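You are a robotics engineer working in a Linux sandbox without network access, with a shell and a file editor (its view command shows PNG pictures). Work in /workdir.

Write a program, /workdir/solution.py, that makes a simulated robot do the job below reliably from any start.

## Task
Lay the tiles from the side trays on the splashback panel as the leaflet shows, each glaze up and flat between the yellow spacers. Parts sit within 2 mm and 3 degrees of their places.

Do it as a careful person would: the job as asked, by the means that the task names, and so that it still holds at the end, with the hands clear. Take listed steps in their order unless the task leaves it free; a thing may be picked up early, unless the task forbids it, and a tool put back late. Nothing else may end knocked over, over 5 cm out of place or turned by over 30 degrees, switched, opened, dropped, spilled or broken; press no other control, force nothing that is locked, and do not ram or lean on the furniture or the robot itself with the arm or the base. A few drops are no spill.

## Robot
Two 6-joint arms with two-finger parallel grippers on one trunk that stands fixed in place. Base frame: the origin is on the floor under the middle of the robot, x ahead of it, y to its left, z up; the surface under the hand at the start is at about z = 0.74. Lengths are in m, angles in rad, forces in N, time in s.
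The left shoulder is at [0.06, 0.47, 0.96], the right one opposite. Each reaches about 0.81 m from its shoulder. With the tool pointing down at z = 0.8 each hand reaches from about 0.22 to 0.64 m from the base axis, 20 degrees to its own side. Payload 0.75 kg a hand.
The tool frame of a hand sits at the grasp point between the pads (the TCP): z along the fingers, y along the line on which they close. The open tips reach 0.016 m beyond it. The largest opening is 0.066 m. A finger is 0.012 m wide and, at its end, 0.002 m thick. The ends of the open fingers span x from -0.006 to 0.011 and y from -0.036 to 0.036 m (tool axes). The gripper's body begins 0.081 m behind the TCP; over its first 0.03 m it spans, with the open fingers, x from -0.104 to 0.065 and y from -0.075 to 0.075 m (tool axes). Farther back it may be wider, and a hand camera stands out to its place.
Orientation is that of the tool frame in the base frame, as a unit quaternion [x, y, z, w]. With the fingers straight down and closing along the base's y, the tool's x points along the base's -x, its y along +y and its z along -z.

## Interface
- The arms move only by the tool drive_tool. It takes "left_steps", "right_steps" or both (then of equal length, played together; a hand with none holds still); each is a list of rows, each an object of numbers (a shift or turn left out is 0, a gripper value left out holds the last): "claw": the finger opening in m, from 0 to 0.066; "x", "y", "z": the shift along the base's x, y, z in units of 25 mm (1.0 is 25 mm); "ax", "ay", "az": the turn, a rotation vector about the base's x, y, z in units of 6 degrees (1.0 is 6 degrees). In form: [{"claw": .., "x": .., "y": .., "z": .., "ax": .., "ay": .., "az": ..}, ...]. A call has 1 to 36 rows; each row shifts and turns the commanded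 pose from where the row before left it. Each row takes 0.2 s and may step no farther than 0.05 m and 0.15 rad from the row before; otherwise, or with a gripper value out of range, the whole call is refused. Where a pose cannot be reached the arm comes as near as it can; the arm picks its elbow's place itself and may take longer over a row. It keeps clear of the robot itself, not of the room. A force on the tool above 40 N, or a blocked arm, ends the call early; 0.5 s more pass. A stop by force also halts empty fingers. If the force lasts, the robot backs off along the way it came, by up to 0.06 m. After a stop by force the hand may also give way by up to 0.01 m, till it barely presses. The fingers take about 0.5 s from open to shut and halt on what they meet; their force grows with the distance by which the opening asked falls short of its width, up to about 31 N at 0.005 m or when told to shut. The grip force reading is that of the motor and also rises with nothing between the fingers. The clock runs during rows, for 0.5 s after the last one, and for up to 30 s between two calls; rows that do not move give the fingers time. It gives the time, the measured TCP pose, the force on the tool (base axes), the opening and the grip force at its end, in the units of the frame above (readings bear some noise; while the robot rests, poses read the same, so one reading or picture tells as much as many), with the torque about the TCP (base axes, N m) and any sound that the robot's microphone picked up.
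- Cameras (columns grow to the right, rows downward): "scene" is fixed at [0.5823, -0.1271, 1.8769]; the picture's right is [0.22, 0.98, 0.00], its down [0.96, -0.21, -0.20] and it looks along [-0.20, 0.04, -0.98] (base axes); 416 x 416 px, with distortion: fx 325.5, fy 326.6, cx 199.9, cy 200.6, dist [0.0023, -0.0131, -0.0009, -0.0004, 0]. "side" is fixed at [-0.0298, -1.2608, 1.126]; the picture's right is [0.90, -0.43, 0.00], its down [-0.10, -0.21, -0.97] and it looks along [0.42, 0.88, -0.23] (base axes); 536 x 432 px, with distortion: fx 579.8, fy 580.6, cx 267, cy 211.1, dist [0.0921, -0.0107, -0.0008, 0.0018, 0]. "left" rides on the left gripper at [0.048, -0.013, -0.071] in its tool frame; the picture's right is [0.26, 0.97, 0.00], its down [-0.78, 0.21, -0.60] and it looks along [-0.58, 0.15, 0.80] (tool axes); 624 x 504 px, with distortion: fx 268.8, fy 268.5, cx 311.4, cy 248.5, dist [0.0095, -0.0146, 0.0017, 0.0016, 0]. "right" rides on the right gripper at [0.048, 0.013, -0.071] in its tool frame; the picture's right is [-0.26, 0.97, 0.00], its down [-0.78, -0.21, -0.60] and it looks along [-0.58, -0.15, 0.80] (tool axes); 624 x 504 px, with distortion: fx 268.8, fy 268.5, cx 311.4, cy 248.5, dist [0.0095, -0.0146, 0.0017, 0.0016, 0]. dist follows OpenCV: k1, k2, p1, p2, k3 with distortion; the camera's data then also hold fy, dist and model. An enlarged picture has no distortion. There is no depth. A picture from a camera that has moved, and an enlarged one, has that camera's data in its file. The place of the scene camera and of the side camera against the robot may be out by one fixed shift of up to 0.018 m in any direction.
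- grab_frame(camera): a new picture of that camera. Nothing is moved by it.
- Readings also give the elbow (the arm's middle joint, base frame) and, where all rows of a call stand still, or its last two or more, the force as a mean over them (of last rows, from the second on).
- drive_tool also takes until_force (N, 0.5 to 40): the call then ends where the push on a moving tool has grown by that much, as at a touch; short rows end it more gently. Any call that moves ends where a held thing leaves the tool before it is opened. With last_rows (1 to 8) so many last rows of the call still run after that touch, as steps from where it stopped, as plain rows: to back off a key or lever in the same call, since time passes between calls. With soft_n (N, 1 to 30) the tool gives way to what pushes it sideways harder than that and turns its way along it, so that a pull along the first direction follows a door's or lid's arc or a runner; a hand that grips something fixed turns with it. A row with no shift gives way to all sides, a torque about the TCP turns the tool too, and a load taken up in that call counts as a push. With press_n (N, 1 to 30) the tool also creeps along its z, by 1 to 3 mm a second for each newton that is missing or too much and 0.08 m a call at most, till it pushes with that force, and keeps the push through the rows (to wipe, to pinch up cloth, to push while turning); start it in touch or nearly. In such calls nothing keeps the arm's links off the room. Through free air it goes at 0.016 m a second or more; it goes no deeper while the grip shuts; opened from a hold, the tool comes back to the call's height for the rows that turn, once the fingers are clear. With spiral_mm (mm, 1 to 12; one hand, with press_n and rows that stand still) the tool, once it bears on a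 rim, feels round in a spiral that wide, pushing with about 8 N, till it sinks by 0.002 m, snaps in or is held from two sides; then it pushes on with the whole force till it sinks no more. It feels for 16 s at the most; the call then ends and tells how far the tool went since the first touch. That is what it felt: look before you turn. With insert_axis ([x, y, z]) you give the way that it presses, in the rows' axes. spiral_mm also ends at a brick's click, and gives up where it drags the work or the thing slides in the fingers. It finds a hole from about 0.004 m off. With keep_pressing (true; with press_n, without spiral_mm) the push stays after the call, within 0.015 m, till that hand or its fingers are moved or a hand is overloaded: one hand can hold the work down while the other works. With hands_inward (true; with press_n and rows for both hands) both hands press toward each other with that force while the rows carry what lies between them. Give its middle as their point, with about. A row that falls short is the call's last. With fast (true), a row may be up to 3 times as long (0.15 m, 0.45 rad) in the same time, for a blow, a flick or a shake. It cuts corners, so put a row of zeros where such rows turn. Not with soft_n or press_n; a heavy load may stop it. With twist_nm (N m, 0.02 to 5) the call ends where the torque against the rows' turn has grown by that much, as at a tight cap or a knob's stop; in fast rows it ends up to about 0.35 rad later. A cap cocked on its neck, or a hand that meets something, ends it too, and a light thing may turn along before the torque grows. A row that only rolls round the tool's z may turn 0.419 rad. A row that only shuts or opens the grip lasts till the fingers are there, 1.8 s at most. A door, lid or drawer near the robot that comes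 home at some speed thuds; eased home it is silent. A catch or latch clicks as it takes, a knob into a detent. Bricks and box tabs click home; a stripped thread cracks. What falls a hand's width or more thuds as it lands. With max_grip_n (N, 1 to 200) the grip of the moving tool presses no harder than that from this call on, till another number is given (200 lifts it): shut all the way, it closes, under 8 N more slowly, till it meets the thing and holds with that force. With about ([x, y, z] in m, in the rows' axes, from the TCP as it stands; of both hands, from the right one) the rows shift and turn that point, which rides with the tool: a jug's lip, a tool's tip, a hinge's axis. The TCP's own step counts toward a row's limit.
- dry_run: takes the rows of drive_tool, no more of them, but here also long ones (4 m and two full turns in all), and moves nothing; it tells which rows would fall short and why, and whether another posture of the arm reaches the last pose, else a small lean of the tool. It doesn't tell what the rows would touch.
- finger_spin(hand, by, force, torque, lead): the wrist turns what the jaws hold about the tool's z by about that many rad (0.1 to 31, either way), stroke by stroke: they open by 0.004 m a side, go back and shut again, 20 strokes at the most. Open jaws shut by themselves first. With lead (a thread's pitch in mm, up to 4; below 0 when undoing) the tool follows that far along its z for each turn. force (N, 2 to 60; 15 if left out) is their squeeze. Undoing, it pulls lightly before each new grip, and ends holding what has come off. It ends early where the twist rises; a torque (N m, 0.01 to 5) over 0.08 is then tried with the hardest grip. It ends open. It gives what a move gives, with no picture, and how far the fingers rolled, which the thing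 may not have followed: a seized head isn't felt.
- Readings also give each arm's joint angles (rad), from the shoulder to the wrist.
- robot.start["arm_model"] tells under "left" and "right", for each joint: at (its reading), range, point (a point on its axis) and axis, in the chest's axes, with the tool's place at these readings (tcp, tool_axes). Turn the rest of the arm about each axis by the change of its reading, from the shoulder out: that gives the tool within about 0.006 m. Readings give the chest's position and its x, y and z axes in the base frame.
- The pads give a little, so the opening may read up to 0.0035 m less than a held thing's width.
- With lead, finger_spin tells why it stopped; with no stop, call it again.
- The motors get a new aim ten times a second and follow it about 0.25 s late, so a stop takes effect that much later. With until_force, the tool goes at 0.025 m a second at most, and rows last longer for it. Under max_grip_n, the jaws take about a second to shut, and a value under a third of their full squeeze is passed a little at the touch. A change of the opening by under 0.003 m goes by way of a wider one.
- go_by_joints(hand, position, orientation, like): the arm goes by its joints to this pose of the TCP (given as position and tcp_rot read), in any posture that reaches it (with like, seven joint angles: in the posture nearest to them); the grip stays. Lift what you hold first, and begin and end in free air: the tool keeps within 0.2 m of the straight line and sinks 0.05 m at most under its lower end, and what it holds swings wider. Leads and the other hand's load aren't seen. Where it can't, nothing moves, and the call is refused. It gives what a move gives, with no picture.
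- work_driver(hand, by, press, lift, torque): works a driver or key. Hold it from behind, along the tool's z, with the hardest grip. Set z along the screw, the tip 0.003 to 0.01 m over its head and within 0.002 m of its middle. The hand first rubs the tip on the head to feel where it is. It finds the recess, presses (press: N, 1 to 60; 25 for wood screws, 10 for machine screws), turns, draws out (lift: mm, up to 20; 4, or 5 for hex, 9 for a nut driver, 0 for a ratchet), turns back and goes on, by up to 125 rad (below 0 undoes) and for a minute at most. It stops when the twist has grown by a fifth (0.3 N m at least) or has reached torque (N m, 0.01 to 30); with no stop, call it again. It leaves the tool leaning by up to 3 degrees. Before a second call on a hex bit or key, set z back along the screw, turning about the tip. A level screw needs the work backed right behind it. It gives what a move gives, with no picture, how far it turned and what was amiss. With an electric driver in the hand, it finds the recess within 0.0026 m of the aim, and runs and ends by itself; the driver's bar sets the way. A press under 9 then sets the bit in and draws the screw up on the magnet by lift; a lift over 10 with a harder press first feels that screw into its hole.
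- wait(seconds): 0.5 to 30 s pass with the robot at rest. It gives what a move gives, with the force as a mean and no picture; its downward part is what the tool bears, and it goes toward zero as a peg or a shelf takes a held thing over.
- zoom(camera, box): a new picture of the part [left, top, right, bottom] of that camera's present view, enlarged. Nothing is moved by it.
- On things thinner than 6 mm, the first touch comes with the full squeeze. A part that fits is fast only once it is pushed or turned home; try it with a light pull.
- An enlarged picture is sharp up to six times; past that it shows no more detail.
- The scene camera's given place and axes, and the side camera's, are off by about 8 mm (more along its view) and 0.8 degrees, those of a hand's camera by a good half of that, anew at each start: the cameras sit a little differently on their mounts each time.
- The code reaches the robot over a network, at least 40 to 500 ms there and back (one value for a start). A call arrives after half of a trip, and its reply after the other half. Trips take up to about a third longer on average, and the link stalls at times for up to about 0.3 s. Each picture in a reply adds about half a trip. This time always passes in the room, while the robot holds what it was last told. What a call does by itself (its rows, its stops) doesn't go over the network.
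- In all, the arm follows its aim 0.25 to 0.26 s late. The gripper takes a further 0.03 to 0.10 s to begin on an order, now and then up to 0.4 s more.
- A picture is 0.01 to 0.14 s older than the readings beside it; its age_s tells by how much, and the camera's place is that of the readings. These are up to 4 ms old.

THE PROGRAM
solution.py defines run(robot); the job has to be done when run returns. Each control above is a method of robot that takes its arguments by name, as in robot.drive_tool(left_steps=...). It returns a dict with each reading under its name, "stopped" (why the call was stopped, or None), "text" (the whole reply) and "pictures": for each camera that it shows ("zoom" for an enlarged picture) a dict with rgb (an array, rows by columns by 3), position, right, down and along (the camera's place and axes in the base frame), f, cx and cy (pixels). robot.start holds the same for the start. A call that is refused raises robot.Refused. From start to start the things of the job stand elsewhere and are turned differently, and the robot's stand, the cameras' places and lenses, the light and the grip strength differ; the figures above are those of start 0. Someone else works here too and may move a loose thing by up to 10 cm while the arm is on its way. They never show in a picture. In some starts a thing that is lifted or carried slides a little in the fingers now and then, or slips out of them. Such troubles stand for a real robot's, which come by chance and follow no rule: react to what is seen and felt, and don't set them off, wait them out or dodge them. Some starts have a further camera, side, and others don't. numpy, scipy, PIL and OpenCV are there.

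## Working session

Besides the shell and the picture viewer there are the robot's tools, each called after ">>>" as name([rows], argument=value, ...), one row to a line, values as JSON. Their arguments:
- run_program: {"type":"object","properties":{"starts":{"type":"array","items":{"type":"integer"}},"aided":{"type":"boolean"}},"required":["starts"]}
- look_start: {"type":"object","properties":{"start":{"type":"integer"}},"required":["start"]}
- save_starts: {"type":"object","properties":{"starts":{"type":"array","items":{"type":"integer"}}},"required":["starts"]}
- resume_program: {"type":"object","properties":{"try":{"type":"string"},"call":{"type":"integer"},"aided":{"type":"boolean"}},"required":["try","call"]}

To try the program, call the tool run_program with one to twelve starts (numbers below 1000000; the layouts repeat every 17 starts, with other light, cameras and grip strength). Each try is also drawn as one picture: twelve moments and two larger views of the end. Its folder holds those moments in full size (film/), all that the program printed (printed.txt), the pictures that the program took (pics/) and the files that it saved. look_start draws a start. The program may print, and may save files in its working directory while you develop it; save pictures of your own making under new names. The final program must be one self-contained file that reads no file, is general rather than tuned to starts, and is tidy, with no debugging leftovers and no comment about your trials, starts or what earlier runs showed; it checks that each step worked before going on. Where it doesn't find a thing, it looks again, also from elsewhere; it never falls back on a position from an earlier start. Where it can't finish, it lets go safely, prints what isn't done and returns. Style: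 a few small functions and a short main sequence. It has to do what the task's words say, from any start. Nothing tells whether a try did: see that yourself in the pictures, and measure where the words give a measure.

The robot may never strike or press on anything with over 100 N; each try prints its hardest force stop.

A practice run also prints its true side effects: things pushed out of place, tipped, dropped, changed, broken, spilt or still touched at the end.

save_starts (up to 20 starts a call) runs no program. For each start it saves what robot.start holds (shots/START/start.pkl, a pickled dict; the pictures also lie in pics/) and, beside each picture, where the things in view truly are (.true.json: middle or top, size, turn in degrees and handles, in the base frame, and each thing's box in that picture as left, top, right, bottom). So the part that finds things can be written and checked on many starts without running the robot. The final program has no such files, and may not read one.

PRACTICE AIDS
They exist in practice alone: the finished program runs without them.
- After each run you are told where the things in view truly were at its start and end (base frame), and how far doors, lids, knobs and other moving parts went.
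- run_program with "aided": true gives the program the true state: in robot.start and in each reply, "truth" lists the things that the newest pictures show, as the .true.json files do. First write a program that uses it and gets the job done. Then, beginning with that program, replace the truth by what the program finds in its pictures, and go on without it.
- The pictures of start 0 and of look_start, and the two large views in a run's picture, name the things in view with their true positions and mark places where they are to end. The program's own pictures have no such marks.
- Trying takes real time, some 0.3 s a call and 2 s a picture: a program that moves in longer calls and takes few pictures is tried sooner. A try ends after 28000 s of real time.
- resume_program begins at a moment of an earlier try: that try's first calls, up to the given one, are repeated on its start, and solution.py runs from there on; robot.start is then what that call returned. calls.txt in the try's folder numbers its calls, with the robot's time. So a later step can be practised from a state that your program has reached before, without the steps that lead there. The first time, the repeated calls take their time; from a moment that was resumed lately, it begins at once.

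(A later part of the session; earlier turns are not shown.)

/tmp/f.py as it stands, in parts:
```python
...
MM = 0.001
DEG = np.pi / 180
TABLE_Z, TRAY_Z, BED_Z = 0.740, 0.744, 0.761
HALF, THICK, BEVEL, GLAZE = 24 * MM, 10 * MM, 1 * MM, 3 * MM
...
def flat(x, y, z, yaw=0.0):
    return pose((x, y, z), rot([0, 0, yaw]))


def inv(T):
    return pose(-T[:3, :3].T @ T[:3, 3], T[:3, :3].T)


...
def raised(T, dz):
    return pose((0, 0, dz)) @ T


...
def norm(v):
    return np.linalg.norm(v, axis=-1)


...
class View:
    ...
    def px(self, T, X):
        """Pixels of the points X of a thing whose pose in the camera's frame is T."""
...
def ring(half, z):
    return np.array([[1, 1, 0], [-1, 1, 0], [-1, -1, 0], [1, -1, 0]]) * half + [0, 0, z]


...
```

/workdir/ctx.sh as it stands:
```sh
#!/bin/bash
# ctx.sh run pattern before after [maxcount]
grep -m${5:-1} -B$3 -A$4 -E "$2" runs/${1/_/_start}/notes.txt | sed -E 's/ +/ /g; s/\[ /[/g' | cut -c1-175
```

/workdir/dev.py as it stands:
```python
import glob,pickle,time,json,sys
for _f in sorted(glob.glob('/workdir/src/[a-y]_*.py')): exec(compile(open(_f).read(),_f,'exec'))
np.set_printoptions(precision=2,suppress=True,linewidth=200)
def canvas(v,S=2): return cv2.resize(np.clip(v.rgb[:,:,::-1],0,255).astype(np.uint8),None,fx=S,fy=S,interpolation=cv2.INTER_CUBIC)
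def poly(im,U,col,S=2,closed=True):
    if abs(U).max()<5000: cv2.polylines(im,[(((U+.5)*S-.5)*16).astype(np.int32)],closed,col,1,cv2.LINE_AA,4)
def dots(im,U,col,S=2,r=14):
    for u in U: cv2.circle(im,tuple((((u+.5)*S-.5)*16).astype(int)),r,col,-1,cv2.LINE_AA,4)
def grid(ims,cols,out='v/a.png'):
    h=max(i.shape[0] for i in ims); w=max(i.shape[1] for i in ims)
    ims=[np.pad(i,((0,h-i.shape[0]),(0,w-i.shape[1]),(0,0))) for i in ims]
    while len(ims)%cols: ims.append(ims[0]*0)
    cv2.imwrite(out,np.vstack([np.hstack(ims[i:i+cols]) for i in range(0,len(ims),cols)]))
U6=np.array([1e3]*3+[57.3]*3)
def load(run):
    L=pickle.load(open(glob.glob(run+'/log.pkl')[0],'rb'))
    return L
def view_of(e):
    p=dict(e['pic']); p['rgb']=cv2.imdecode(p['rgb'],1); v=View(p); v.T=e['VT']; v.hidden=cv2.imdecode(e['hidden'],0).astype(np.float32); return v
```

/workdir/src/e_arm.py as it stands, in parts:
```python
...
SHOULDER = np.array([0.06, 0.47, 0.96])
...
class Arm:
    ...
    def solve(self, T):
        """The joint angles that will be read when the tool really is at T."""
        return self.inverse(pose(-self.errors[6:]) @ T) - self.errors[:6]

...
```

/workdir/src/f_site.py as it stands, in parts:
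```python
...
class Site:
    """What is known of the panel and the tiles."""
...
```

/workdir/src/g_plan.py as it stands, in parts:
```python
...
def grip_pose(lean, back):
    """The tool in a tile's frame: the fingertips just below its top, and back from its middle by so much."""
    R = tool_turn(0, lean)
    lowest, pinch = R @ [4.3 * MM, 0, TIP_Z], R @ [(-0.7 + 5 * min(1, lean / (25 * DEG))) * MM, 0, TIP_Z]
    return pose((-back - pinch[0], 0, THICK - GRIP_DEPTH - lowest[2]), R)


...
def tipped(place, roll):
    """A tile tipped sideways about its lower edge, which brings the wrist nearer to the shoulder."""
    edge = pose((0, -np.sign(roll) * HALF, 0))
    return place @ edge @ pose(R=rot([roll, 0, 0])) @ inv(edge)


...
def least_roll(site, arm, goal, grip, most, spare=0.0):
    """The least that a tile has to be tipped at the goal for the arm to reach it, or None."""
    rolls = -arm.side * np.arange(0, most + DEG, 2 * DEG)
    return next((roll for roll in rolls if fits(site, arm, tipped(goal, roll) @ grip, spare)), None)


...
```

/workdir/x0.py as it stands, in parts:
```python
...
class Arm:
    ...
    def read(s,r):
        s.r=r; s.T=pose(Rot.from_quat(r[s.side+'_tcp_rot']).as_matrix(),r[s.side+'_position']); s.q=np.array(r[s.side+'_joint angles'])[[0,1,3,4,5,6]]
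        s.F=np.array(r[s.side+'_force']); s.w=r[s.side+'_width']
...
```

>>> run_program(starts=[15,16,18,20])

```text
start 15: the program ran to its end; ended at 3278 s after 1348 calls; force stops 1, the hardest at 40 N; side effects: none; picture: runs/018_start15/film.png
truly, at the start (base frame, m): small black tile middle [0.535, 0.385, 0.749], turned -65.0 degrees; small black tile middle [0.468, 0.356, 0.749], turned -66.0 degrees; small black tile middle [0.402, 0.327, 0.749], turned -67.0 degrees; small blue tile middle [0.505, 0.45, 0.749], turned -69.0 degrees; small blue tile middle [0.439, 0.421, 0.749], turned -67.0 degrees; small blue tile middle [0.375, 0.392, 0.749], turned -65.0 degrees; small white tile middle [0.721, -0.439, 0.749], turned -95.0 degrees; small white tile middle [0.648, -0.433, 0.749], turned -95.0 degrees; small white tile middle [0.578, -0.428, 0.749], turned -97.0 degrees; small white tile middle [0.506, -0.421, 0.749], turned -98.0 degrees; small white tile middle [0.725, -0.367, 0.749], turned -92.0 degrees; small white tile middle [0.653, -0.361, 0.749], turned -96.0 degrees; small white tile middle [0.584, -0.356, 0.749], turned -93.0 degrees; small white tile middle [0.512, -0.35, 0.749], turned -97.0 degrees; small white tile middle [0.731, -0.297, 0.749], turned -94.0 degrees; small white tile middle [0.66, -0.291, 0.749], turned -94.0 degrees
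truly, at the end (base frame, m): small black tile middle [0.496, -0.141, 0.766], turned 0.0 degrees; small black tile middle [0.495, 0.066, 0.766], turned 0.0 degrees; small black tile middle [0.496, -0.037, 0.766], turned -90.0 degrees; small blue tile middle [0.496, 0.014, 0.766], turned -90.0 degrees; small blue tile middle [0.496, -0.088, 0.766], turned -180.0 degrees; small blue tile middle [0.496, 0.118, 0.766], turned 0.0 degrees; small white tile middle [0.547, -0.037, 0.766], turned -90.0 degrees; small white tile middle [0.547, 0.117, 0.766], turned -90.0 degrees; small white tile middle [0.445, -0.037, 0.766], turned -90.0 degrees; small white tile middle [0.444, 0.117, 0.766], turned -90.0 degrees; small white tile middle [0.547, 0.014, 0.766], turned -90.0 degrees; small white tile middle [0.547, -0.088, 0.766], turned -90.0 degrees; small white tile middle [0.444, 0.014, 0.766], turned -90.0 degrees; small white tile middle [0.444, -0.089, 0.766], turned -90.0 degrees; small white tile middle [0.731, -0.297, 0.749], turned -94.0 degrees; small white tile middle [0.547, 0.065, 0.766], turned -90.0 degrees
(1, 3) stopped in row 4 (left hand): the held thing left 
(1, 2) a tile slipped out of the fingers
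(1, 2) stopped in row 2 (left hand): the force on the too
(1, 4) a tile is not where it was
(1, 4) no black tile can be brought to its place
(1, 4) no black tile can be brought to its place
(1, 4) no black tile can be brought to its place
(1, 4) no black tile can be brought to its place
(1, 4) no black tile can be brought to its place
(1, 4) no black tile can be brought to its place
(1, 1) stopped in row 5 (right hand): the held thing left
(0, 0) no white tile can be brought to its place
(0, 0) no white tile can be brought to its place
(0, 0) no white tile can be brought to its place
(0, 0) no white tile can be brought to its place
(0, 0) no white tile can be brought to its place
(0, 0) no white tile can be brought to its place
(0, 0) no white tile can be brought to its place
(0, 0) no white tile can be brought to its place
(0, 0) no white tile can be brought to its place
(0, 0) no white tile can be brought to its place
(0, 0) no white tile can be brought to its place
(0, 0) no white tile can be brought to its place
(0, 0) no white tile can be brought to its place
(0, 0) no white tile can be brought to its place
(0, 0) no white tile can be brought to its place
(0, 0) no white tile can be brought to its place
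(0, 0) no white tile can be brought to its place
(0, 0) no white tile can be brought to its place
(0, 0) no white tile can be brought to its place
(0, 0) no white tile can be brought to its place
Not done: 1 tiles are not laid, as no white tile can be brought to its place.
Not done: the white tile of row 0, column 0.
laid 17

start 16: the program ran to its end; ended at 2295 s after 1059 calls; force stops 0; side effects: none; picture: runs/018_start16/film.png
truly, at the start (base frame, m): small black tile middle [0.623, 0.389, 0.749], turned -73.0 degrees; small black tile middle [0.553, 0.37, 0.749], turned -74.0 degrees; small black tile middle [0.483, 0.35, 0.749], turned -75.0 degrees; small blue tile middle [0.603, 0.458, 0.749], turned -77.0 degrees; small blue tile middle [0.533, 0.439, 0.749], turned -75.0 degrees; small blue tile middle [0.466, 0.419, 0.749], turned -74.0 degrees; small white tile middle [0.644, -0.508, 0.749], turned -125.0 degrees; small white tile middle [0.582, -0.473, 0.749], turned -111.0 degrees; small white tile middle [0.516, -0.448, 0.749], turned -113.0 degrees; small white tile middle [0.449, -0.421, 0.749], turned -114.0 degrees; small white tile middle [0.675, -0.431, 0.749], turned -108.0 degrees; small white tile middle [0.607, -0.405, 0.749], turned -112.0 degrees; small white tile middle [0.542, -0.38, 0.749], turned -109.0 degrees; small white tile middle [0.474, -0.355, 0.749], turned -113.0 degrees; small white tile middle [0.699, -0.366, 0.749], turned -110.0 degrees; small white tile middle [0.633, -0.34, 0.749], turned -110.0 degrees
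truly, at the end (base frame, m): small black tile middle [0.623, 0.389, 0.749], turned -73.0 degrees; small black tile middle [0.496, -0.037, 0.766], turned -90.0 degrees; small black tile middle [0.495, 0.066, 0.766], turned -90.0 degrees; small blue tile middle [0.496, 0.014, 0.766], turned -90.0 degrees; small blue tile middle [0.496, -0.089, 0.766], turned -90.0 degrees; small blue tile middle [0.379, 0.05, 0.745], turned 0.0 degrees; small white tile middle [0.547, -0.089, 0.766], turned -90.0 degrees; small white tile middle [0.547, 0.117, 0.766], turned -91.0 degrees; small white tile middle [0.444, -0.089, 0.766], turned -90.0 degrees; small white tile middle [0.444, -0.141, 0.766], turned -90.0 degrees; small white tile middle [0.547, -0.037, 0.766], turned -90.0 degrees; small white tile middle [0.547, 0.066, 0.766], turned -90.0 degrees; small white tile middle [0.444, 0.014, 0.766], turned -90.0 degrees; small white tile middle [0.444, 0.065, 0.766], turned -90.0 degrees; small white tile middle [0.7, -0.366, 0.749], turned -110.0 degrees; small white tile middle [0.547, 0.014, 0.766], turned -90.0 degrees
(2, 0) stopped in row 10 (right hand): the held thing lef
(2, 5) stopped in row 6 (left hand): the held thing left 
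(2, 5) the fingers did not close on a tile
(1, 0) no black tile can be brought to its place
(1, 0) no black tile can be brought to its place
(1, 0) no black tile can be brought to its place
(1, 0) no black tile can be brought to its place
(1, 0) no black tile can be brought to its place
(1, 0) no black tile can be brought to its place
(1, 0) no black tile can be brought to its place
(1, 5) the spacers were not seen
(1, 5) a stray tile was not made out
(0, 5) no white tile can be brought to its place
(0, 5) a stray tile was not made out
(0, 5) the spacers were not seen
(0, 5) the spacers were not seen
(0, 5) the spacers were not seen
(0, 5) the spacers were not seen
(0, 5) the spacers were not seen
(1, 0) the spacers were not seen
(1, 0) the spacers were not seen
(1, 0) the spacers were not seen
(1, 0) no black tile can be brought to its place
(1, 0) no black tile can be brought to its place
(1, 0) no black tile can be brought to its place
(1, 0) no black tile can be brought to its place
(1, 5) a stray tile was not made out
(1, 5) the spacers were not seen
(1, 5) a stray tile was not made out
(1, 5) the spacers were not seen
(1, 5) a stray tile was not made out
Not done: 3 tiles are not laid, as a stray tile was not made out.
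Not done: the black tile of row 1, column 0.
Not done: the blue tile of row 1, column 5.
Not done: the white tile of row 0, column 5.
laid 15

start 18: the program ran to its end; ended at 2412 s after 1108 calls; force stops 0; side effects: none; picture: runs/018_start18/film.png
truly, at the start (base frame, m): small black tile middle [0.489, 0.292, 0.749], turned -96.0 degrees; small black tile middle [0.417, 0.301, 0.749], turned -97.0 degrees; small black tile middle [0.346, 0.31, 0.749], turned -98.0 degrees; small blue tile middle [0.498, 0.362, 0.749], turned -100.0 degrees; small blue tile middle [0.426, 0.372, 0.749], turned -98.0 degrees; small blue tile middle [0.356, 0.381, 0.749], turned -97.0 degrees; small white tile middle [0.668, -0.528, 0.749], turned -10.0 degrees; small white tile middle [0.602, -0.51, 0.749], turned -100.0 degrees; small white tile middle [0.533, -0.5, 0.749], turned -101.0 degrees; small white tile middle [0.461, -0.488, 0.749], turned -102.0 degrees; small white tile middle [0.684, -0.451, 0.749], turned -96.0 degrees; small white tile middle [0.613, -0.44, 0.749], turned -100.0 degrees; small white tile middle [0.544, -0.428, 0.749], turned -97.0 degrees; small white tile middle [0.473, -0.417, 0.749], turned -101.0 degrees; small white tile middle [0.695, -0.382, 0.749], turned -98.0 degrees; small white tile middle [0.625, -0.37, 0.749], turned -98.0 degrees
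truly, at the end (base frame, m): small black tile middle [0.358, 0.006, 0.745], turned -91.0 degrees; small black tile middle [0.496, 0.015, 0.766], turned -180.0 degrees; small black tile middle [0.496, -0.139, 0.766], turned -180.0 degrees; small blue tile middle [0.495, -0.036, 0.766], turned -180.0 degrees; small blue tile middle [0.496, 0.068, 0.766], turned -180.0 degrees; small blue tile middle [0.361, -0.073, 0.745], turned 179.0 degrees; small white tile middle [0.547, 0.068, 0.766], turned 0.0 degrees; small white tile middle [0.548, -0.138, 0.766], turned -90.0 degrees; small white tile middle [0.444, -0.035, 0.766], turned -90.0 degrees; small white tile middle [0.444, -0.087, 0.766], turned 90.0 degrees; small white tile middle [0.547, -0.035, 0.766], turned -90.0 degrees; small white tile middle [0.547, -0.086, 0.766], turned -90.0 degrees; small white tile middle [0.444, 0.015, 0.766], turned -90.0 degrees; small white tile middle [0.444, -0.138, 0.766], turned -180.0 degrees; small white tile middle [0.444, -0.191, 0.766], turned -90.0 degrees; small white tile middle [0.547, 0.015, 0.766], turned -180.0 degrees
(1, 2) a tile is not where it was
(1, 2) no black tile can be brought to its place
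(1, 2) no black tile can be brought to its place
(1, 2) the spacers were not seen
(1, 2) the spacers were not seen
(1, 2) the spacers were not seen
(1, 2) no black tile can be brought to its place
(1, 0) no black tile can be brought to its place
(1, 0) no black tile can be brought to its place
(1, 0) no black tile can be brought to its place
(1, 0) the spacers were not seen
(1, 0) the spacers were not seen
(1, 0) the spacers were not seen
(1, 0) no black tile can be brought to its place
(0, 5) a tile is not where it was
(0, 5) the spacers were not seen
(0, 5) a stray tile was not made out
(0, 5) the spacers were not seen
(0, 5) a stray tile was not made out
(0, 5) the spacers were not seen
(0, 2) a tile is not where it was
(0, 2) the spacers were not seen
(0, 2) a stray tile was not made out
(0, 2) the spacers were not seen
(0, 2) a stray tile was not made out
(0, 2) the spacers were not seen
(0, 0) no white tile can be brought to its place
(1, 2) no black tile can be brought to its place
(1, 2) no black tile can be brought to its place
(1, 2) no black tile can be brought to its place
(1, 2) no black tile can be brought to its place
Not done: 2 tiles are not laid, as no black tile can be brought to its place.
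Not done: the black tile of row 1, column 2.
Not done: the black tile of row 1, column 0.
laid 16

start 20: the program ran to its end; ended at 1434 s after 760 calls; force stops 3, the hardest at 40 N; side effects: none; picture: runs/018_start20/film.png
truly, at the start (base frame, m): small black tile middle [0.576, 0.302, 0.749], turned -88.0 degrees; small black tile middle [0.503, 0.301, 0.749], turned -89.0 degrees; small black tile middle [0.431, 0.299, 0.749], turned -89.0 degrees; small blue tile middle [0.574, 0.373, 0.749], turned -92.0 degrees; small blue tile middle [0.502, 0.372, 0.749], turned -90.0 degrees; small blue tile middle [0.431, 0.37, 0.749], turned -88.0 degrees; small white tile middle [0.553, -0.532, 0.749], turned -109.0 degrees; small white tile middle [0.484, -0.51, 0.749], turned -109.0 degrees; small white tile middle [0.417, -0.488, 0.749], turned -111.0 degrees; small white tile middle [0.349, -0.464, 0.749], turned -111.0 degrees; small white tile middle [0.575, -0.464, 0.749], turned -106.0 degrees; small white tile middle [0.506, -0.441, 0.749], turned -109.0 degrees; small white tile middle [0.44, -0.419, 0.749], turned -107.0 degrees; small white tile middle [0.371, -0.396, 0.749], turned -110.0 degrees; small white tile middle [0.614, -0.391, 0.749], turned 81.0 degrees; small white tile middle [0.529, -0.375, 0.749], turned -107.0 degrees
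truly, at the end (base frame, m): small black tile middle [0.496, -0.19, 0.766], turned -90.0 degrees; small black tile middle [0.496, 0.016, 0.766], turned -90.0 degrees; small black tile middle [0.496, -0.087, 0.766], turned -90.0 degrees; small blue tile middle [0.496, -0.035, 0.766], turned -180.0 degrees; small blue tile middle [0.495, 0.067, 0.766], turned -90.0 degrees; small blue tile middle [0.496, -0.138, 0.766], turned -90.0 degrees; small white tile middle [0.547, -0.087, 0.766], turned -90.0 degrees; small white tile middle [0.547, -0.138, 0.766], turned -90.0 degrees; small white tile middle [0.444, -0.087, 0.766], turned -180.0 degrees; small white tile middle [0.444, -0.138, 0.766], turned -180.0 degrees; small white tile middle [0.547, 0.015, 0.766], turned -90.0 degrees; small white tile middle [0.547, 0.068, 0.766], turned -90.0 degrees; small white tile middle [0.445, -0.035, 0.766], turned -90.0 degrees; small white tile middle [0.444, 0.067, 0.766], turned 180.0 degrees; small white tile middle [0.444, -0.19, 0.766], turned 90.0 degrees; small white tile middle [0.547, -0.035, 0.766], turned -90.0 degrees
(2, 4) stopped in row 4 (left hand): the force on the too
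(1, 0) no black tile can be brought to its place
(1, 0) no black tile can be brought to its place
(1, 0) no black tile can be brought to its place
(1, 0) no black tile can be brought to its place
(1, 0) no black tile can be brought to its place
(1, 0) no black tile can be brought to its place
(0, 0) no white tile can be brought to its place
(1, 0) no black tile can be brought to its place
laid 18
```

```bash
cd /workdir; ls runs | tail -5; for s in 16; do grep -nE "MOVE|TROUBLE|survey|examine|FORCE|close|first fix|^panel" runs/018_start$s/notes.txt | sed -E 's/ +/ /g; s/\[ /[/g' | awk '/close/{n++; c=c" "$3$4$5$6; next} {if(n){print "   close x"n; n=0;c=""} print}' | cut -c1-150 | sed -n 22,110p; done
```

```text
017_start9
018_start15
018_start16
018_start18
018_start20
100: examine 0.75 [3.08 -4.95 -0.84 0.19 -0.49 -0. ]
103:MOVE (2, 5) white left direct [561.92 136.1 -91.1 ] lean 18 back 1 t 425.8
   close x1
109:survey 11 whi*0.561,0.136(0.75 2.01 0.95) unshown []
110:MOVE (2, 5) white left direct [561.48 135.95 0. ] lean 18 back 8 t 465.8
111: examine 0.82 [-0.52 -1.05 0.48 -0.21 0.02 -0.85]
114:MOVE (1, 2) black left direct [569. 387.43 15. ] lean 38 back -0 t 475.1
126:MOVE (1, 3) blue left direct [621.5 474.43 12. ] lean 26 back -0 t 504.7
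142:MOVE (1, 1) blue left stage [551. 456.43 15. ] lean 18 back 1 t 547.4
147:MOVE (1, 1) blue right direct [374.82 0. 0. ] lean 18 back 1 t 577.8
159:MOVE (1, 4) black left direct [501.5 369.43 15. ] lean 18 back 1 t 614.4
171:TROUBLE no black tile can be brought to its place 654.2
172:survey 6 unshown []
   close x6
179:MOVE (1, 0) black right direct [707.5 -344. -21. ] lean 26 back -0 t 692.8
180: examine 1.00 [4.54 -1.65 -0.28 0.38 0.33 1.36]
182:MOVE (1, 0) black right direct [711.15 -347.17 -19.64] lean 26 back -0 t 698.9
185:TROUBLE no black tile can be brought to its place 707.4
186:survey 6 unshown []
   close x6
193:MOVE (1, 0) black right direct [707.5 -344. -21. ] lean 26 back -0 t 744.7
194: examine 1.00 [4.5 -1.59 -0.42 0.34 0.31 1.36]
196:MOVE (1, 0) black right direct [711.13 -347.1 -19.64] lean 26 back -0 t 750.8
199:TROUBLE no black tile can be brought to its place 759.1
200:first fix right panel 0.89 [1. 0.78 130. ] [7.31 18.94 -18.75 -68.63 37.14 -1.89 10.79 25.8 0.7 ]
201:first fix left panel 0.85 [1. 0.7 32. ] [59.37 25.63 -25.42 -22.77 31.66 72.92 48.91 -1.37 5.6 ]
202:survey 6 unshown []
   close x9
212:TROUBLE no black tile can be brought to its place 855.1
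213:survey 6 unshown []
   close x10
224:TROUBLE no black tile can be brought to its place 911.7
225:survey 6 unshown []
   close x10
236:TROUBLE no black tile can be brought to its place 968.4
237:first fix right panel 0.89 [1. 0.77 139. ] [7.36 19.22 -19.39 -69.94 38.36 -0.31 10.91 26.17 0.63]
238:first fix left panel 0.85 [1. 0.68 34. ] [61.04 24.56 -24.59 -35.43 26.86 81.5 50.12 0.36 6.06]
239:survey 6 unshown []
   close x10
250:TROUBLE no black tile can be brought to its place 1056.5
251:survey 6 unshown []
   close x10
262:MOVE (1, 5) blue left direct [483.5 436.93 18. ] lean 18 back 1 t 1113.3
272:panel 0.64 [0.81 0.44 70. ]
273:TROUBLE the spacers were not seen 1142.7
274:survey 6 blu*0.323,0.010(0.68 1.25 1.75) unshown []
275:MOVE (1, 5) blue left direct [322.82 10.43 0. ] lean 18 back 1 t 1161.5
276: examine 0.44 [32.06 -12.61 13.96 -11.27 8.39 -10.23]
277:TROUBLE a stray tile was not made out 1170.7
278:survey 6 blu*0.323,0.010(0.68 1.25 1.74) unshown []
279:MOVE (1, 5) blue left direct [322.82 10.43 -90.01] lean 18 back 1 t 1179.8
280: examine 0.84 [10.75 32.57 -6.1 1.25 0.98 0.35]
282:MOVE (1, 5) blue left direct [355.39 -0.32 -89.65] lean 18 back 1 t 1189.1
294:MOVE (0, 2) white right direct [505.5 -259.07 0. ] lean 18 back 1 t 1216.1
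306:MOVE (0, 3) white right direct [553.5 -359.57 -18. ] lean 22 back 0 t 1257.6
318:MOVE (0, 1) white right direct [528. -427.07 -24. ] lean 18 back 1 t 1285.2
330:MOVE (0, 4) white right direct [486. -334.07 -24. ] lean 38 back -0 t 1313.2
342:MOVE (0, 0) white right direct [460.5 -400.07 -24. ] lean 18 back 1 t 1340.6
354:TROUBLE no white tile can be brought to its place 1368.5
355:survey 1 blu*0.460,0.136(0.62 1.05 2.38) unshown [(1, 5)]
356:MOVE (0, 5) white left direct [459.58 135.95 0. ] lean 18 back 1 t 1376.6
357: examine 0.68 [22.52 -4.45 16.56 0.88 -25.38 0.79]
358:TROUBLE a stray tile was not made out 1385.3
359:survey 1 blu*0.460,0.136(0.62 1.05 2.39) unshown [(1, 5)]
360:MOVE (0, 5) white left direct [459.58 135.95 90.01] lean 18 back 1 t 1394.0
361: examine 0.88 [1.44 -31.83 5.37 -2.12 0.21 1.42]
362:panel 0.25 [0. 0.5 27. ]
363:TROUBLE the spacers were not seen 1403.3
364:first fix right panel 0.76 [0.79 0.72 29. ] [9.51 19.52 -18.63 -76.86 34.79 1.31 9.1 25.55 -0.02]
365:first fix left panel 0.73 [0.72 2. ] [53.83 22.43 -18.68 20.65 -5.32 60.59 38.97 4.35 0.36]
366:survey 1 blu*0.460,0.136(0.62 1.05 2.38) unshown [(1, 5)]
367:MOVE (0, 5) white left direct [459.58 135.95 90.01] lean 18 back 1 t 1444.3
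368: examine 0.78 [1.77 -29.23 0.75 0.43 -10.61 3.73]
369:panel 0.24 [0. 0.48 26. ]
370:TROUBLE the spacers were not seen 1453.6
371:survey 1 blu*0.460,0.136(0.62 1.05 2.38) unshown [(1, 5)]
372:MOVE (0, 5) white left direct [459.58 135.95 90.01] lean 18 back 1 t 1462.9
373: examine 0.84 [0.82 -27.91 3.17 -3.1 0.04 0.48]
374:panel 0.24 [0. 0.47 26. ]
375:TROUBLE the spacers were not seen 1472.2
376:survey 1 blu*0.460,0.136(0.62 1.05 2.39) unshown [(1, 5)]
377:MOVE (0, 5) white left direct [459.58 135.95 90.01] lean 18 back 1 t 1481.5
378: examine 0.83 [1.68 -30.33 -0.54 -0.87 2.57 2.05]
379:panel 0.23 [0. 0.46 24. ]
380:TROUBLE the spacers were not seen 1490.6
381:first fix right panel 0.77 [0.83 0.72 30. ] [8.85 19.18 -18.39 -74.1 35.24 -1.88 9.78 25.53 0.32]
382:first fix left panel 0.70 [0.7 1. ] [53.62 22.25 -18.73 21.25 -5.83 59.94 38.76 4.33 0.19]
383:survey 1 blu*0.460,0.136(0.62 1.05 2.39) unshown [(1, 5)]
384:MOVE (0, 5) white left direct [459.58 135.95 90.01] lean 18 back 1 t 1531.3
```

```bash
cd /workdir && cat > t18.py <<'E'
from dev import *
L=load(sys.argv[1]); idx=[i for i,e in enumerate(L) if e['tag']=='survey' and e['pic'].get('dist') is not None]
print(idx[:60])
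ims=[]
for i in idx[int(sys.argv[2]):int(sys.argv[3])]:
    e=L[i]; v=view_of(e); im=canvas(v,.6)
    for sc,p,g in e['found']:
        poly(im,v.px(inv(v.T)@p,ring(HALF,THICK)),(0,0,255),.6)
    print(i,v.T[:3,3],[(round(float(sc),2),p[:2,3]) for sc,p,g in e['found']])
    ims.append(im)
grid(ims,5)
E
python3 t18.py runs/018_start16 10 20 | cut -c1-200
```

```text
[122, 123, 124, 125, 126, 133, 134, 135, 136, 137, 144, 145, 146, 147, 148, 149, 150, 151, 152, 153, 157, 158, 159, 160, 161, 162, 163, 164, 165, 166, 170, 171, 172, 173, 174, 175, 176, 177, 178, 179,
144 [ 0.35 -0.45  0.97] [(0.64, array([ 0.54, -0.44]))]
145 [ 0.52 -0.45  0.97] [(0.54, array([ 0.56, -0.37])), (0.45, array([ 0.54, -0.44]))]
146 [ 0.49 -0.31  0.97] [(0.61, array([ 0.56, -0.36])), (0.55, array([ 0.53, -0.43]))]
147 [ 0.31 -0.28  0.97] [(0.69, array([ 0.49, -0.34]))]
148 [ 0.25 -0.09  0.97] []
149 [0.35 0.45 0.97] [(0.57, array([0.5 , 0.45]))]
150 [0.51 0.45 0.97] []
151 [0.49 0.31 0.97] [(0.66, array([0.54, 0.25])), (0.48, array([0.54, 0.2 ]))]
152 [0.31 0.29 0.97] []
153 [0.24 0.09 0.97] []
```

View /workdir/v/a.png

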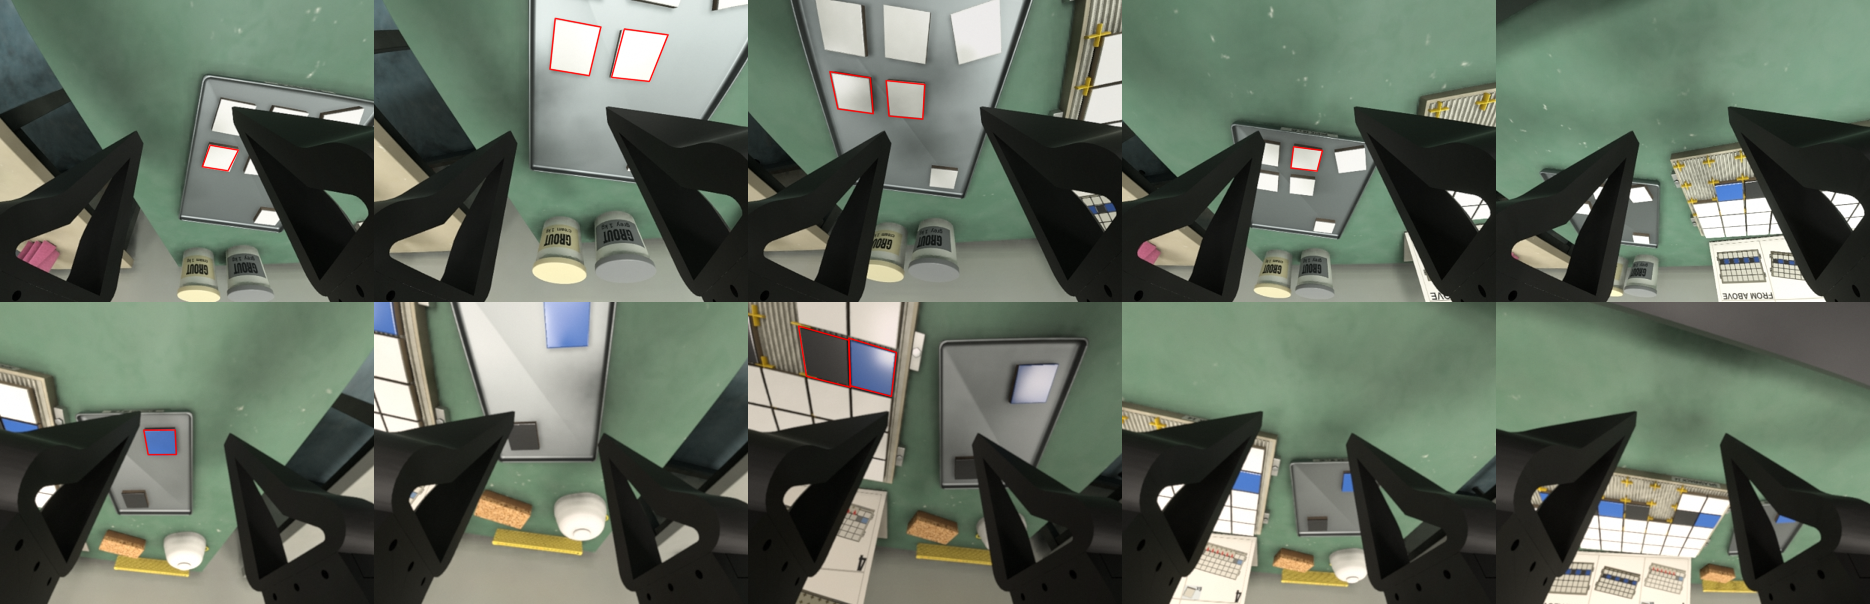

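```bash
cd /workdir && ./ctx.sh 018_20 "FORCE|TROUBLE stopped" 4 2 3 | cut -c1-260; ./ctx.sh 018_15 "TROUBLE stopped.*force" 6 3 1; grep -n -i "force on" runs/018_start20/calls.txt runs/018_start15/calls.txt | cut -c1-300; head -c 600 runs/018_start20/calls.txt
```

```text
 held 0.95 0.00 [-0.02 0.02 -0.09 -0.01 -0. -0.02] depth 5.3 0.0468
 lay z 28.0 roll 0 panel 0.91 [0.98 0.83 133. ] [1.65 3.48 -1.27 0.09 0.26 -0.16] aside 3.55 above -1.1 [1.1, -2.4, 3.8] 1.236
 held 0.97 0.00 [-0.05 0. -0.07 0.02 -0.03 -0.01] depth 5.3 0.0468
 lay z 12.0 roll 0 panel 0.94 [0.96 0.91 134. ] [-0.3 -1.07 1.1 -0.11 0.12 -0.08] aside 1.11 above 1.2 [-6.2, 7.7, 3.7] 1.272
FORCE STOP stopped in row 5 (left hand): the force on the tool passed its limit at 40 N (the readings are from after the stop); the commanded pose is now the measured one [-0.
TROUBLE stopped in row 4 (left hand): the force on the tool passed its limit at 40 N (the readings are from after the stop); the commanded pose is now the measured one 194.9
survey 15 whi*0.364,-0.003(0.77 2.05 0.94) unshown []
MOVE (2, 4) white left direct [363.72 -2.75 0. ] lean 38 back -0 t 212.8
--
 held 0.95 0.00 [-0.03 0.05 -0.09 -0.01 -0.02 -0.02] depth 4.5 0.0468
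 lay z 28.0 roll 0 panel 0.94 [0.99 0.89 140. ] [-0.96 0.96 -4.43 -0.22 0.54 -0.08] aside 1.00 above -4.1 [-13.2, 17.6, 3.2] 1.244
 held 0.97 0.00 [-0.04 0.04 -0.05 0.01 -0.03 -0.01] depth 4.5 0.0468
 lay z 12.0 roll 0 panel 0.94 [0.96 0.92 140. ] [1.12 -1.18 2.56 -0.29 -0.42 -0.03] aside 1.20 above 2.9 [-3.3, 2.6, 4.0] 1.268
FORCE STOP stopped in row 5 (left hand): the force on the tool passed its limit at 40 N (the readings are from after the stop); the commanded pose is now the measured one [-0.
 held 0.60 0.60 [-3. -0.07 2.56 0.05 -5.54 0.01] depth 7.4 0.0468
 lay z 2.8 roll 0 panel 0.92 [0.99 0.86 73. ] [-2.65 -0.01 3.99 -0.25 -5.67 0.02] aside 2.77 above 6.5 [-12.0, 17.0, 6.2] 1.283
 held 0.99 0.00 [0. 0.01 -0. -0.04 0.01 0.02] depth 2.2 0.0469
 lay z 12.0 roll 0 panel 0.98 [1. 0.96 176. ] [0.53 0.42 -1.32 0.07 0.35 0.07] aside 0.56 above -1.1 [-11.3, 18.7, 4.2] 1.350
 held 0.92 0.92 [0.82 0.01 -0.01 -0.16 -5.02 -0.02] depth 2.2 0.0469
 lay z 2.5 roll 0 panel 0.98 [0.99 0.97 153. ] [1.41 -1.37 3.98 -0.47 -5.12 -0.19] aside 1.59 above 6.3 [3.9, -6.8, 2.4] 1.354
 held 0.79 0.94 [-0.06 0.04 -0.05 -0.01 -0.16 0. ] depth 2.1 0.0469
 lay z 2.5 roll 0 panel 0.95 [0.99 0.92 148. ] [0.59 -0.45 2.17 -0.14 -0.23 -0.12] aside 0.65 above 2.3 [-16.8, 29.1, 6.0] 1.406
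TROUBLE stopped in row 2 (left hand): the force on the tool passed its limit at 40 N (the readings are from after the stop); the commanded pose is now the measured one 586.0
survey 9 bla*0.481,-0.032(0.63 0.87 0.98) unshown []
MOVE (1, 2) black right direct [481.07 -31.66 0. ] lean 18 back 1 t 595.1
 examine 1.00 [-5.92 3.75 8.32 -0.45 1.22 0.62]
1 1.4 s drive_tool
2 6.5 s drive_tool
3 7.9 s drive_tool
4 14.3 s drive_tool
5 14.4 s zoom
6 20.4 s drive_tool
7 21.9 s drive_tool
8 22.0 s zoom
9 23.6 s drive_tool
10 23.7 s zoom
11 27.1 s drive_tool
12 27.1 s grab_frame
13 29.4 s drive_tool
14 35.7 s drive_tool
15 41.9 s drive_tool
16 43.5 s drive_tool
17 43.5 s zoom
18 45.1 s drive_tool
19 45.2 s zoom
20 48.7 s drive_tool
21 48.8 s grab_frame
22 51.0 s drive_tool
23 57.4 s drive_tool
24 57.5 s zoom
25 58.3 s zoom
26 59.2 s zoom
27 66.2 s drive_tool
28 66.3 s grab_frame
29 69.1 s drive_tool
30 69.2 s zoom
31 71.8 s drive_tool
32 74.4 s drive
```

```bash
cd /workdir && cat > t19.py <<'E'
from dev import *
rows=[]
for r in sorted(glob.glob('runs/01[3458]_*/lags.pkl')):
    for name,nl,q,way,aim,qq,rise,w,f in pickle.load(open(r,'rb')):
        rows.append((q[1],q[2],norm(np.array(f)),nl))
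R=np.array(rows)
for lo,hi in ((0,.2),(.2,.25),(.25,.3),(.3,.35),(.35,.4),(.4,.5),(.5,.6),(.6,.8),(.8,3)):
    m=(R[:,1]>=lo)&(R[:,1]<hi)
    if m.any(): print(lo,hi,m.sum(),np.percentile(R[m,2],[50,90,99,100]))
E
python3 t19.py; grep -h -B1 "FORCE STOP" runs/01[3458]_*/notes.txt | sed -E 's/ +/ /g' | cut -c1-220
```

```text
0 0.2 5 [ 7.3  18.94 23.5  24.  ]
0.25 0.3 2 [6.92 7.48 7.6  7.62]
0.3 0.35 3 [ 6.2  17.48 20.01 20.3 ]
0.35 0.4 9 [ 8.12 27.98 33.52 34.13]
0.4 0.5 122 [10.86 24.59 27.44 27.95]
0.5 0.6 142 [12.72 23.21 25.94 26.25]
0.6 0.8 846 [ 7.34 20.61 26.31 28.57]
0.8 3 5767 [ 5.32  9.77 18.67 34.01]
 lay 1 roll 0 panel 0.92 [ 0.96 0.87 171. ] [ 0.77 2.37 -2.95 0.07 0.13 -0. ] aside 2.37 above 0.5 [-10.1, 17.2, 3.9] 1.328
FORCE STOP stopped in row 3 (left hand): the force on the tool passed its limit at 40 N (the readings are from after the stop); the commanded pose is now the measured one [-1.06 1.33 0.51 0.7 0.98 -1.3 ]
--
 lay 3 roll 6 panel 0.99 [ 0.99 1. 129. ] [ 0.75 -0.98 0.89 -0.12 -0.2 -0.24] aside 1.18 above 3.8 [-6.0, -9.0, 4.2] 1.351
FORCE STOP stopped in row 3 (right hand): the force on the tool passed its limit at 40 N (the readings are from after the stop); the commanded pose is now the measured one [ 0.89 1.36 0.47 -0.54 0.9 1.26]
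--
 lay z 12.0 roll 0 panel 0.94 [ 0.96 0.91 134. ] [-0.3 -1.07 1.1 -0.11 0.12 -0.08] aside 1.11 above 1.2 [-6.2, 7.7, 3.7] 1.272
FORCE STOP stopped in row 5 (left hand): the force on the tool passed its limit at 40 N (the readings are from after the stop); the commanded pose is now the measured one [-0.92 1.29 0.63 0.7 0.87 -1.32]
--
 lay z 12.0 roll 0 panel 0.94 [ 0.96 0.92 140. ] [ 1.12 -1.18 2.56 -0.29 -0.42 -0.03] aside 1.20 above 2.9 [-3.3, 2.6, 4.0] 1.268
FORCE STOP stopped in row 5 (left hand): the force on the tool passed its limit at 40 N (the readings are from after the stop); the commanded pose is now the measured one [-0.92 1.29 0.63 0.69 0.87 -1.31]
```

```bash
cd /workdir && cat > t20.py <<'E'
from dev import *
class A(Arm):
    def __init__(s,name):
        s.name=name; s.side=1 if name=='left' else -1; s.shoulder=SHOULDER*[1,s.side,1]; s.errors=np.zeros(9)
arm=A('right')
site=Site(None); site.panel=flat(.418,-.217,BED_Z)
for x,y in ((.547,0.015),(.547,-.01),(.547,-.036),(.495,.015),(.495,-.036),(.444,.015)):
    G=flat(x,y,BED_Z); print(x,y)
    for back in (0,7,13):
        out=[]
        for lean in (26,30,34,38,42,45,48):
            g=grip_pose(lean*DEG,back*MM); r=least_roll(site,arm,raised(G,.003),g,6*DEG,.009)
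            out.append('%d: -       '%lean if r is None else '%d:%.2f r%d  '%(lean,arm.solve(tipped(G,r)@g)[2],round(r/DEG)))
        print('   back %2d'%back,*out)
E
python3 t20.py
cat > t21.py <<'E'
import glob,re,collections,numpy as np
S=collections.defaultdict(list)
for f in sorted(glob.glob('runs/01[3478]_*/notes.txt')):
    for blk in open(f).read().split('MOVE ')[1:]:
        m=re.search(r'direct.*lean (\d+) back (-?\d+)',blk.split('\n')[0])
        if not m or ' lay ' not in blk: continue
        n=len(re.findall(r'\n lay ',blk)); tr=re.search(r'TROUBLE (.{0,30})',blk)
        sh=[float(x) for x in re.findall(r'\n lay .*?panel (\d\.\d+)',blk)]
        S[(int(m[1]),abs(int(m[2]))//4*4)].append((n,bool(tr and not re.search('no .* tile can|not where',tr[1])),min(sh)))
for k in sorted(S):
    a=np.array(S[k],float); print(k,len(a),'steps %.1f max %d  trouble %d  minshare %.2f'%(a[:,0].mean(),a[:,0].max(),a[:,1].sum(),a[:,2].min()))
E
python3 t21.py
```

```text
0.547 0.015
   back  0 26: -        30: -        34: -        38: -        42:0.56 r6   45:0.61 r6   48:0.59 r4  
   back  7 26: -        30: -        34: -        38:0.54 r6   42:0.55 r4   45:0.60 r4   48:0.59 r2  
   back 13 26: -        30: -        34:0.51 r6   38:0.52 r4   42:0.59 r4   45:0.59 r2   48:0.63 r2  
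0.547 -0.01
   back  0 26: -        30:0.49 r4   34:0.52 r2   38:0.55 r0   42:0.63 r0   45:0.67 r0   48:0.71 r0  
   back  7 26:0.51 r6   30:0.54 r4   34:0.51 r0   38:0.60 r0   42:0.67 r0   45:0.71 r0   48:0.75 r0  
   back 13 26:0.49 r4   30:0.53 r2   34:0.56 r0   38:0.64 r0   42:0.71 r0   45:0.75 r0   48:0.78 r0  
0.547 -0.036
   back  0 26:0.49 r0   30:0.60 r0   34:0.69 r0   38:0.76 r0   42:0.82 r0   45:0.86 r0   48:0.89 r0  
   back  7 26:0.55 r0   30:0.65 r0   34:0.73 r0   38:0.80 r0   42:0.85 r0   45:0.89 r0   48:0.92 r0  
   back 13 26:0.60 r0   30:0.69 r0   34:0.77 r0   38:0.83 r0   42:0.88 r0   45:0.92 r0   48:0.95 r0  
0.495 0.015
   back  0 26:0.47 r2   30:0.50 r0   34:0.59 r0   38:0.66 r0   42:0.71 r0   45:0.75 r0   48:0.78 r0  
   back  7 26:0.53 r2   30:0.55 r0   34:0.63 r0   38:0.69 r0   42:0.75 r0   45:0.78 r0   48:0.81 r0  
   back 13 26:0.50 r0   30:0.59 r0   34:0.66 r0   38:0.72 r0   42:0.77 r0   45:0.80 r0   48:0.83 r0  
0.495 -0.036
   back  0 26:0.83 r0   30:0.90 r0   34:0.95 r0   38:1.00 r0   42:1.05 r0   45:1.07 r0   48:1.10 r0  
   back  7 26:0.87 r0   30:0.93 r0   34:0.98 r0   38:1.03 r0   42:1.07 r0   45:1.10 r0   48:1.12 r0  
   back 13 26:0.90 r0   30:0.96 r0   34:1.01 r0   38:1.05 r0   42:1.09 r0   45:1.12 r0   48:1.14 r0  
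0.444 0.015
   back  0 26:0.72 r0   30:0.78 r0   34:0.84 r0   38:0.88 r0   42:0.92 r0   45:0.94 r0   48:0.96 r0  
   back  7 26:0.76 r0   30:0.81 r0   34:0.86 r0   38:0.90 r0   42:0.94 r0   45:0.96 r0   48:0.98 r0  
   back 13 26:0.78 r0   30:0.84 r0   34:0.88 r0   38:0.92 r0   42:0.96 r0   45:0.98 r0   48:1.00 r0  
(14, 0) 8 steps 3.2 max 4  trouble 0  minshare 0.88
(18, 0) 178 steps 3.6 max 12  trouble 13  minshare 0.65
(22, 0) 20 steps 3.4 max 6  trouble 1  minshare 0.68
(26, 0) 23 steps 3.4 max 6  trouble 0  minshare 0.80
(30, 0) 4 steps 3.2 max 4  trouble 0  minshare 0.91
(34, 0) 12 steps 4.5 max 12  trouble 1  minshare 0.87
(34, 4) 1 steps 3.0 max 3  trouble 0  minshare 0.97
(38, 0) 23 steps 3.5 max 5  trouble 3  minshare 0.74
(42, 0) 12 steps 3.4 max 5  trouble 3  minshare 0.85
```

```bash
cd /workdir && grep -nE "MOVE|TROUBLE|survey|examine|first fix|^panel" runs/018_start18/notes.txt | sed -E 's/ +/ /g; s/\[ /[/g' | cut -c1-140 | sed -n '1,3p;14,34p'; echo; ./ctx.sh 018_16 "did not close" 14 5 1; grep "first fix" runs/018_start{15,16,20}/notes.txt | sed -E 's/ +/ /g; s/\[ /[/g; s/runs.018_start//; s/.notes.txt//' | cut -c1-130 | awk 'NR%3==1 || NR<3'
```

```text
1:panel [410.64 -222.04 761. 0. 0. 1.04]
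2:first fix right panel 1.00 [1. 1. 274.] [1.39 -10. 25.18 69.84 -39.64 -15.74 -7.07 -15.91 0.24]
3:first fix left panel 0.93 [1. 0.85 249. ] [-15.24 9.04 -1.61 61.76 49.3 -44.05 -8.11 -10.56 -1.26]
112:MOVE (1, 5) blue left direct [410. 364.3 84.01] lean 18 back 1 t 372.0
124:MOVE (1, 2) black left stage [330.5 299.8 81.01] lean 18 back 1 t 403.6
129:MOVE (1, 2) black right direct [348.9 0. 0. ] lean 18 back 1 t 431.0
134:MOVE (1, 2) black left stage [339.5 371.8 84.01] lean 34 back -0 t 466.4
136:TROUBLE a tile is not where it was 480.1
137:survey 7 blu*0.391,0.342(0.66 1.12 2.39) blu*0.349,0.001(0.58 1.71 1.16) unshown []
138:MOVE (1, 2) black left stage [390.5 341.8 90.01] lean 34 back -0 t 487.6
139: examine 1.00 [1.04 0.29 0.45 0.36 0.41 2.04]
141:MOVE (1, 2) black left stage [390.21 342.84 92.05] lean 30 back -0 t 496.3
144:MOVE (1, 2) black left stage [390.21 342.84 92.05] lean 30 back -0 t 505.1
149:TROUBLE no black tile can be brought to its place 527.5
150:survey 7 blu*0.352,-0.080(0.73 1.77 1.49) blu*0.349,0.001(0.59 1.71 1.15) unshown []
160:MOVE (1, 2) black right direct [688. -386. -6.] lean 22 back 0 t 566.9
161: examine 1.00 [2.16 3.51 -0.11 -0.19 0.04 -1.41]
163:MOVE (1, 2) black right direct [690.52 -382.74 -7.41] lean 26 back -0 t 572.9
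166:TROUBLE no black tile can be brought to its place 581.7
167:first fix right panel 0.80 [1. 0.61 130. ] [-34.17 10.55 -4.86 85.52 -45.78 -62.23 27.71 -9.86 2.09]
168:first fix left panel 0.79 [0.99 0.6 70. ] [26.5 20.62 -20.17 47.19 34.98 1.56 24.6 -18.5 0.65]
169:survey 7 blu*0.352,-0.080(0.72 1.77 1.49) blu*0.349,0.001(0.59 1.72 1.15) unshown []
177:MOVE (1, 2) black right direct [402. -82. 0.] lean 18 back 1 t 651.3
178: examine 1.00 [0.45 5.07 -4.58 -0.37 -0.93 -0.78]

 lay z 28.0 roll 0 panel 0.88 [1. 0.75 69. ] [-0.09 0.35 -2.89 0.01 0.87 -0.33] aside 0.49 above -2.5 [-7.9, 6.8, 3.5] 1.070
 held 0.77 0.77 [-0.03 -0.06 -0. 0.02 -0.03 0.02] depth 4.1 0.0468
 lay z 12.0 roll 0 panel 0.84 [0.76 0.43 63. ] [0.23 -0.01 0.65 -0.16 -0. 0.16] aside 0.30 above 0.7 [1.6, -2.0, 3.7] 1.084
TROUBLE stopped in row 6 (left hand): the held thing left the tool; the commanded pose is now the measured one 408.5
survey 11 whi*0.561,0.136(0.74 2.01 0.95) unshown []
MOVE (2, 5) white left direct [561.48 135.95 -90.01] lean 18 back 1 t 416.4
 examine 0.75 [3.08 -4.95 -0.84 0.19 -0.49 -0. ]
 on panel [128.55 283.85 0.62 -1.12 -0.1 -90.7 ]
 laid 0.70 0.71 panel 0.79 [0.96 0.61 135. ] [-0.13 -0.07 0.12 -0.02 -0.02 -0.26] black
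MOVE (2, 5) white left direct [561.92 136.1 -91.1 ] lean 18 back 1 t 425.8
 spot 0.76 [-5.41 -0.49 7.16 0.85 1.55 0.83] 0.04
 pick 0.90 [0.77 -0.07 2.74 -0.43 -0.78 -0.47] black [32. 28. 22.] [162. 156. 143.] [198. 191. 176.] [-8.6, 5.4, 2.8]
 pick 0.89 [0.76 0.06 0.79 -0.45 -0.58 -0.6 ] black [29. 24. 17.] [176. 169. 155.] [204. 196. 182.] [0.8, -1.0, 3.8]
 pick 0.86 [0.18 -0.19 0.15 -0.26 -0.18 -0.33] black [28. 23. 16.] [174. 167. 154.] [201. 194. 179.] [0.4, -1.7, 4.8]
TROUBLE the fingers did not close on a tile 457.9
survey 11 whi*0.561,0.136(0.75 2.01 0.95) unshown []
MOVE (2, 5) white left direct [561.48 135.95 0. ] lean 18 back 8 t 465.8
 examine 0.82 [-0.52 -1.05 0.48 -0.21 0.02 -0.85]
 on panel [128.43 283.09 0.69 -0.06 0.18 -0.66]
 laid 0.94 0.94 panel 0.85 [1. 0.71 72. ] [-0.11 -0.15 0.23 0.05 -0.06 -0.32] white
15:first fix right panel 1.00 [1. 1. 249.] [8.7 1.32 6.02 8.03 22.74 43.99 -9.11 0.8 -1.04]
15:first fix left panel 0.96 [1. 0.92 213. ] [4.91 -3.19 16.04 -19.88 52.76 -39.7 -6.38 5.16 2.02]
15:first fix left panel 0.94 [1. 0.88 152. ] [5.23 -2.78 15.81 -23.19 54.76 -36.81 -5.68 4.7 2.46]
15:first fix right panel 0.91 [0.99 0.83 93. ] [8.8 1.44 6.29 10.49 22.21 40.16 -8.78 0.81 -0.83]
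15:first fix left panel 0.92 [1. 0.84 50. ] [2.42 -0.11 14.78 -4.04 60.56 -47.34 -7.61 2.83 1.02]
15:first fix right panel 0.91 [1. 0.82 81. ] [7.44 2.69 5.88 20.08 28.51 33.33 -6.68 2.22 0.19]
15:first fix left panel 0.90 [0.98 0.82 43. ] [5.06 -2.41 16.92 -18.2 49.17 -38.67 -6.56 5.86 1.4 ]
16:first fix right panel 0.89 [1. 0.78 130. ] [7.31 18.94 -18.75 -68.63 37.14 -1.89 10.79 25.8 0.7 ]
16:first fix left panel 0.85 [1. 0.68 34. ] [61.04 24.56 -24.59 -35.43 26.86 81.5 50.12 0.36 6.06]
16:first fix right panel 0.77 [0.83 0.72 30. ] [8.85 19.18 -18.39 -74.1 35.24 -1.88 9.78 25.53 0.32]
16:first fix left panel 0.84 [0.85 0.81 73. ] [26.48 2.78 11.83 -16.98 4.34 37.15 14.39 13.2 3.82]
16:first fix right panel 0.83 [0.98 0.68 42. ] [7.64 18.96 -19.07 -70.38 38.1 -0.29 10.69 26.24 0.76]
20:first fix left panel 0.94 [1. 0.88 189. ] [11.73 -2.97 18.35 -18.88 20.5 42.43 1.86 12.14 2.89]
20:first fix right panel 0.91 [0.99 0.82 177. ] [17.99 10.67 -7.65 -32.87 -10.38 -31.57 -0.59 10.73 -1.32]
```

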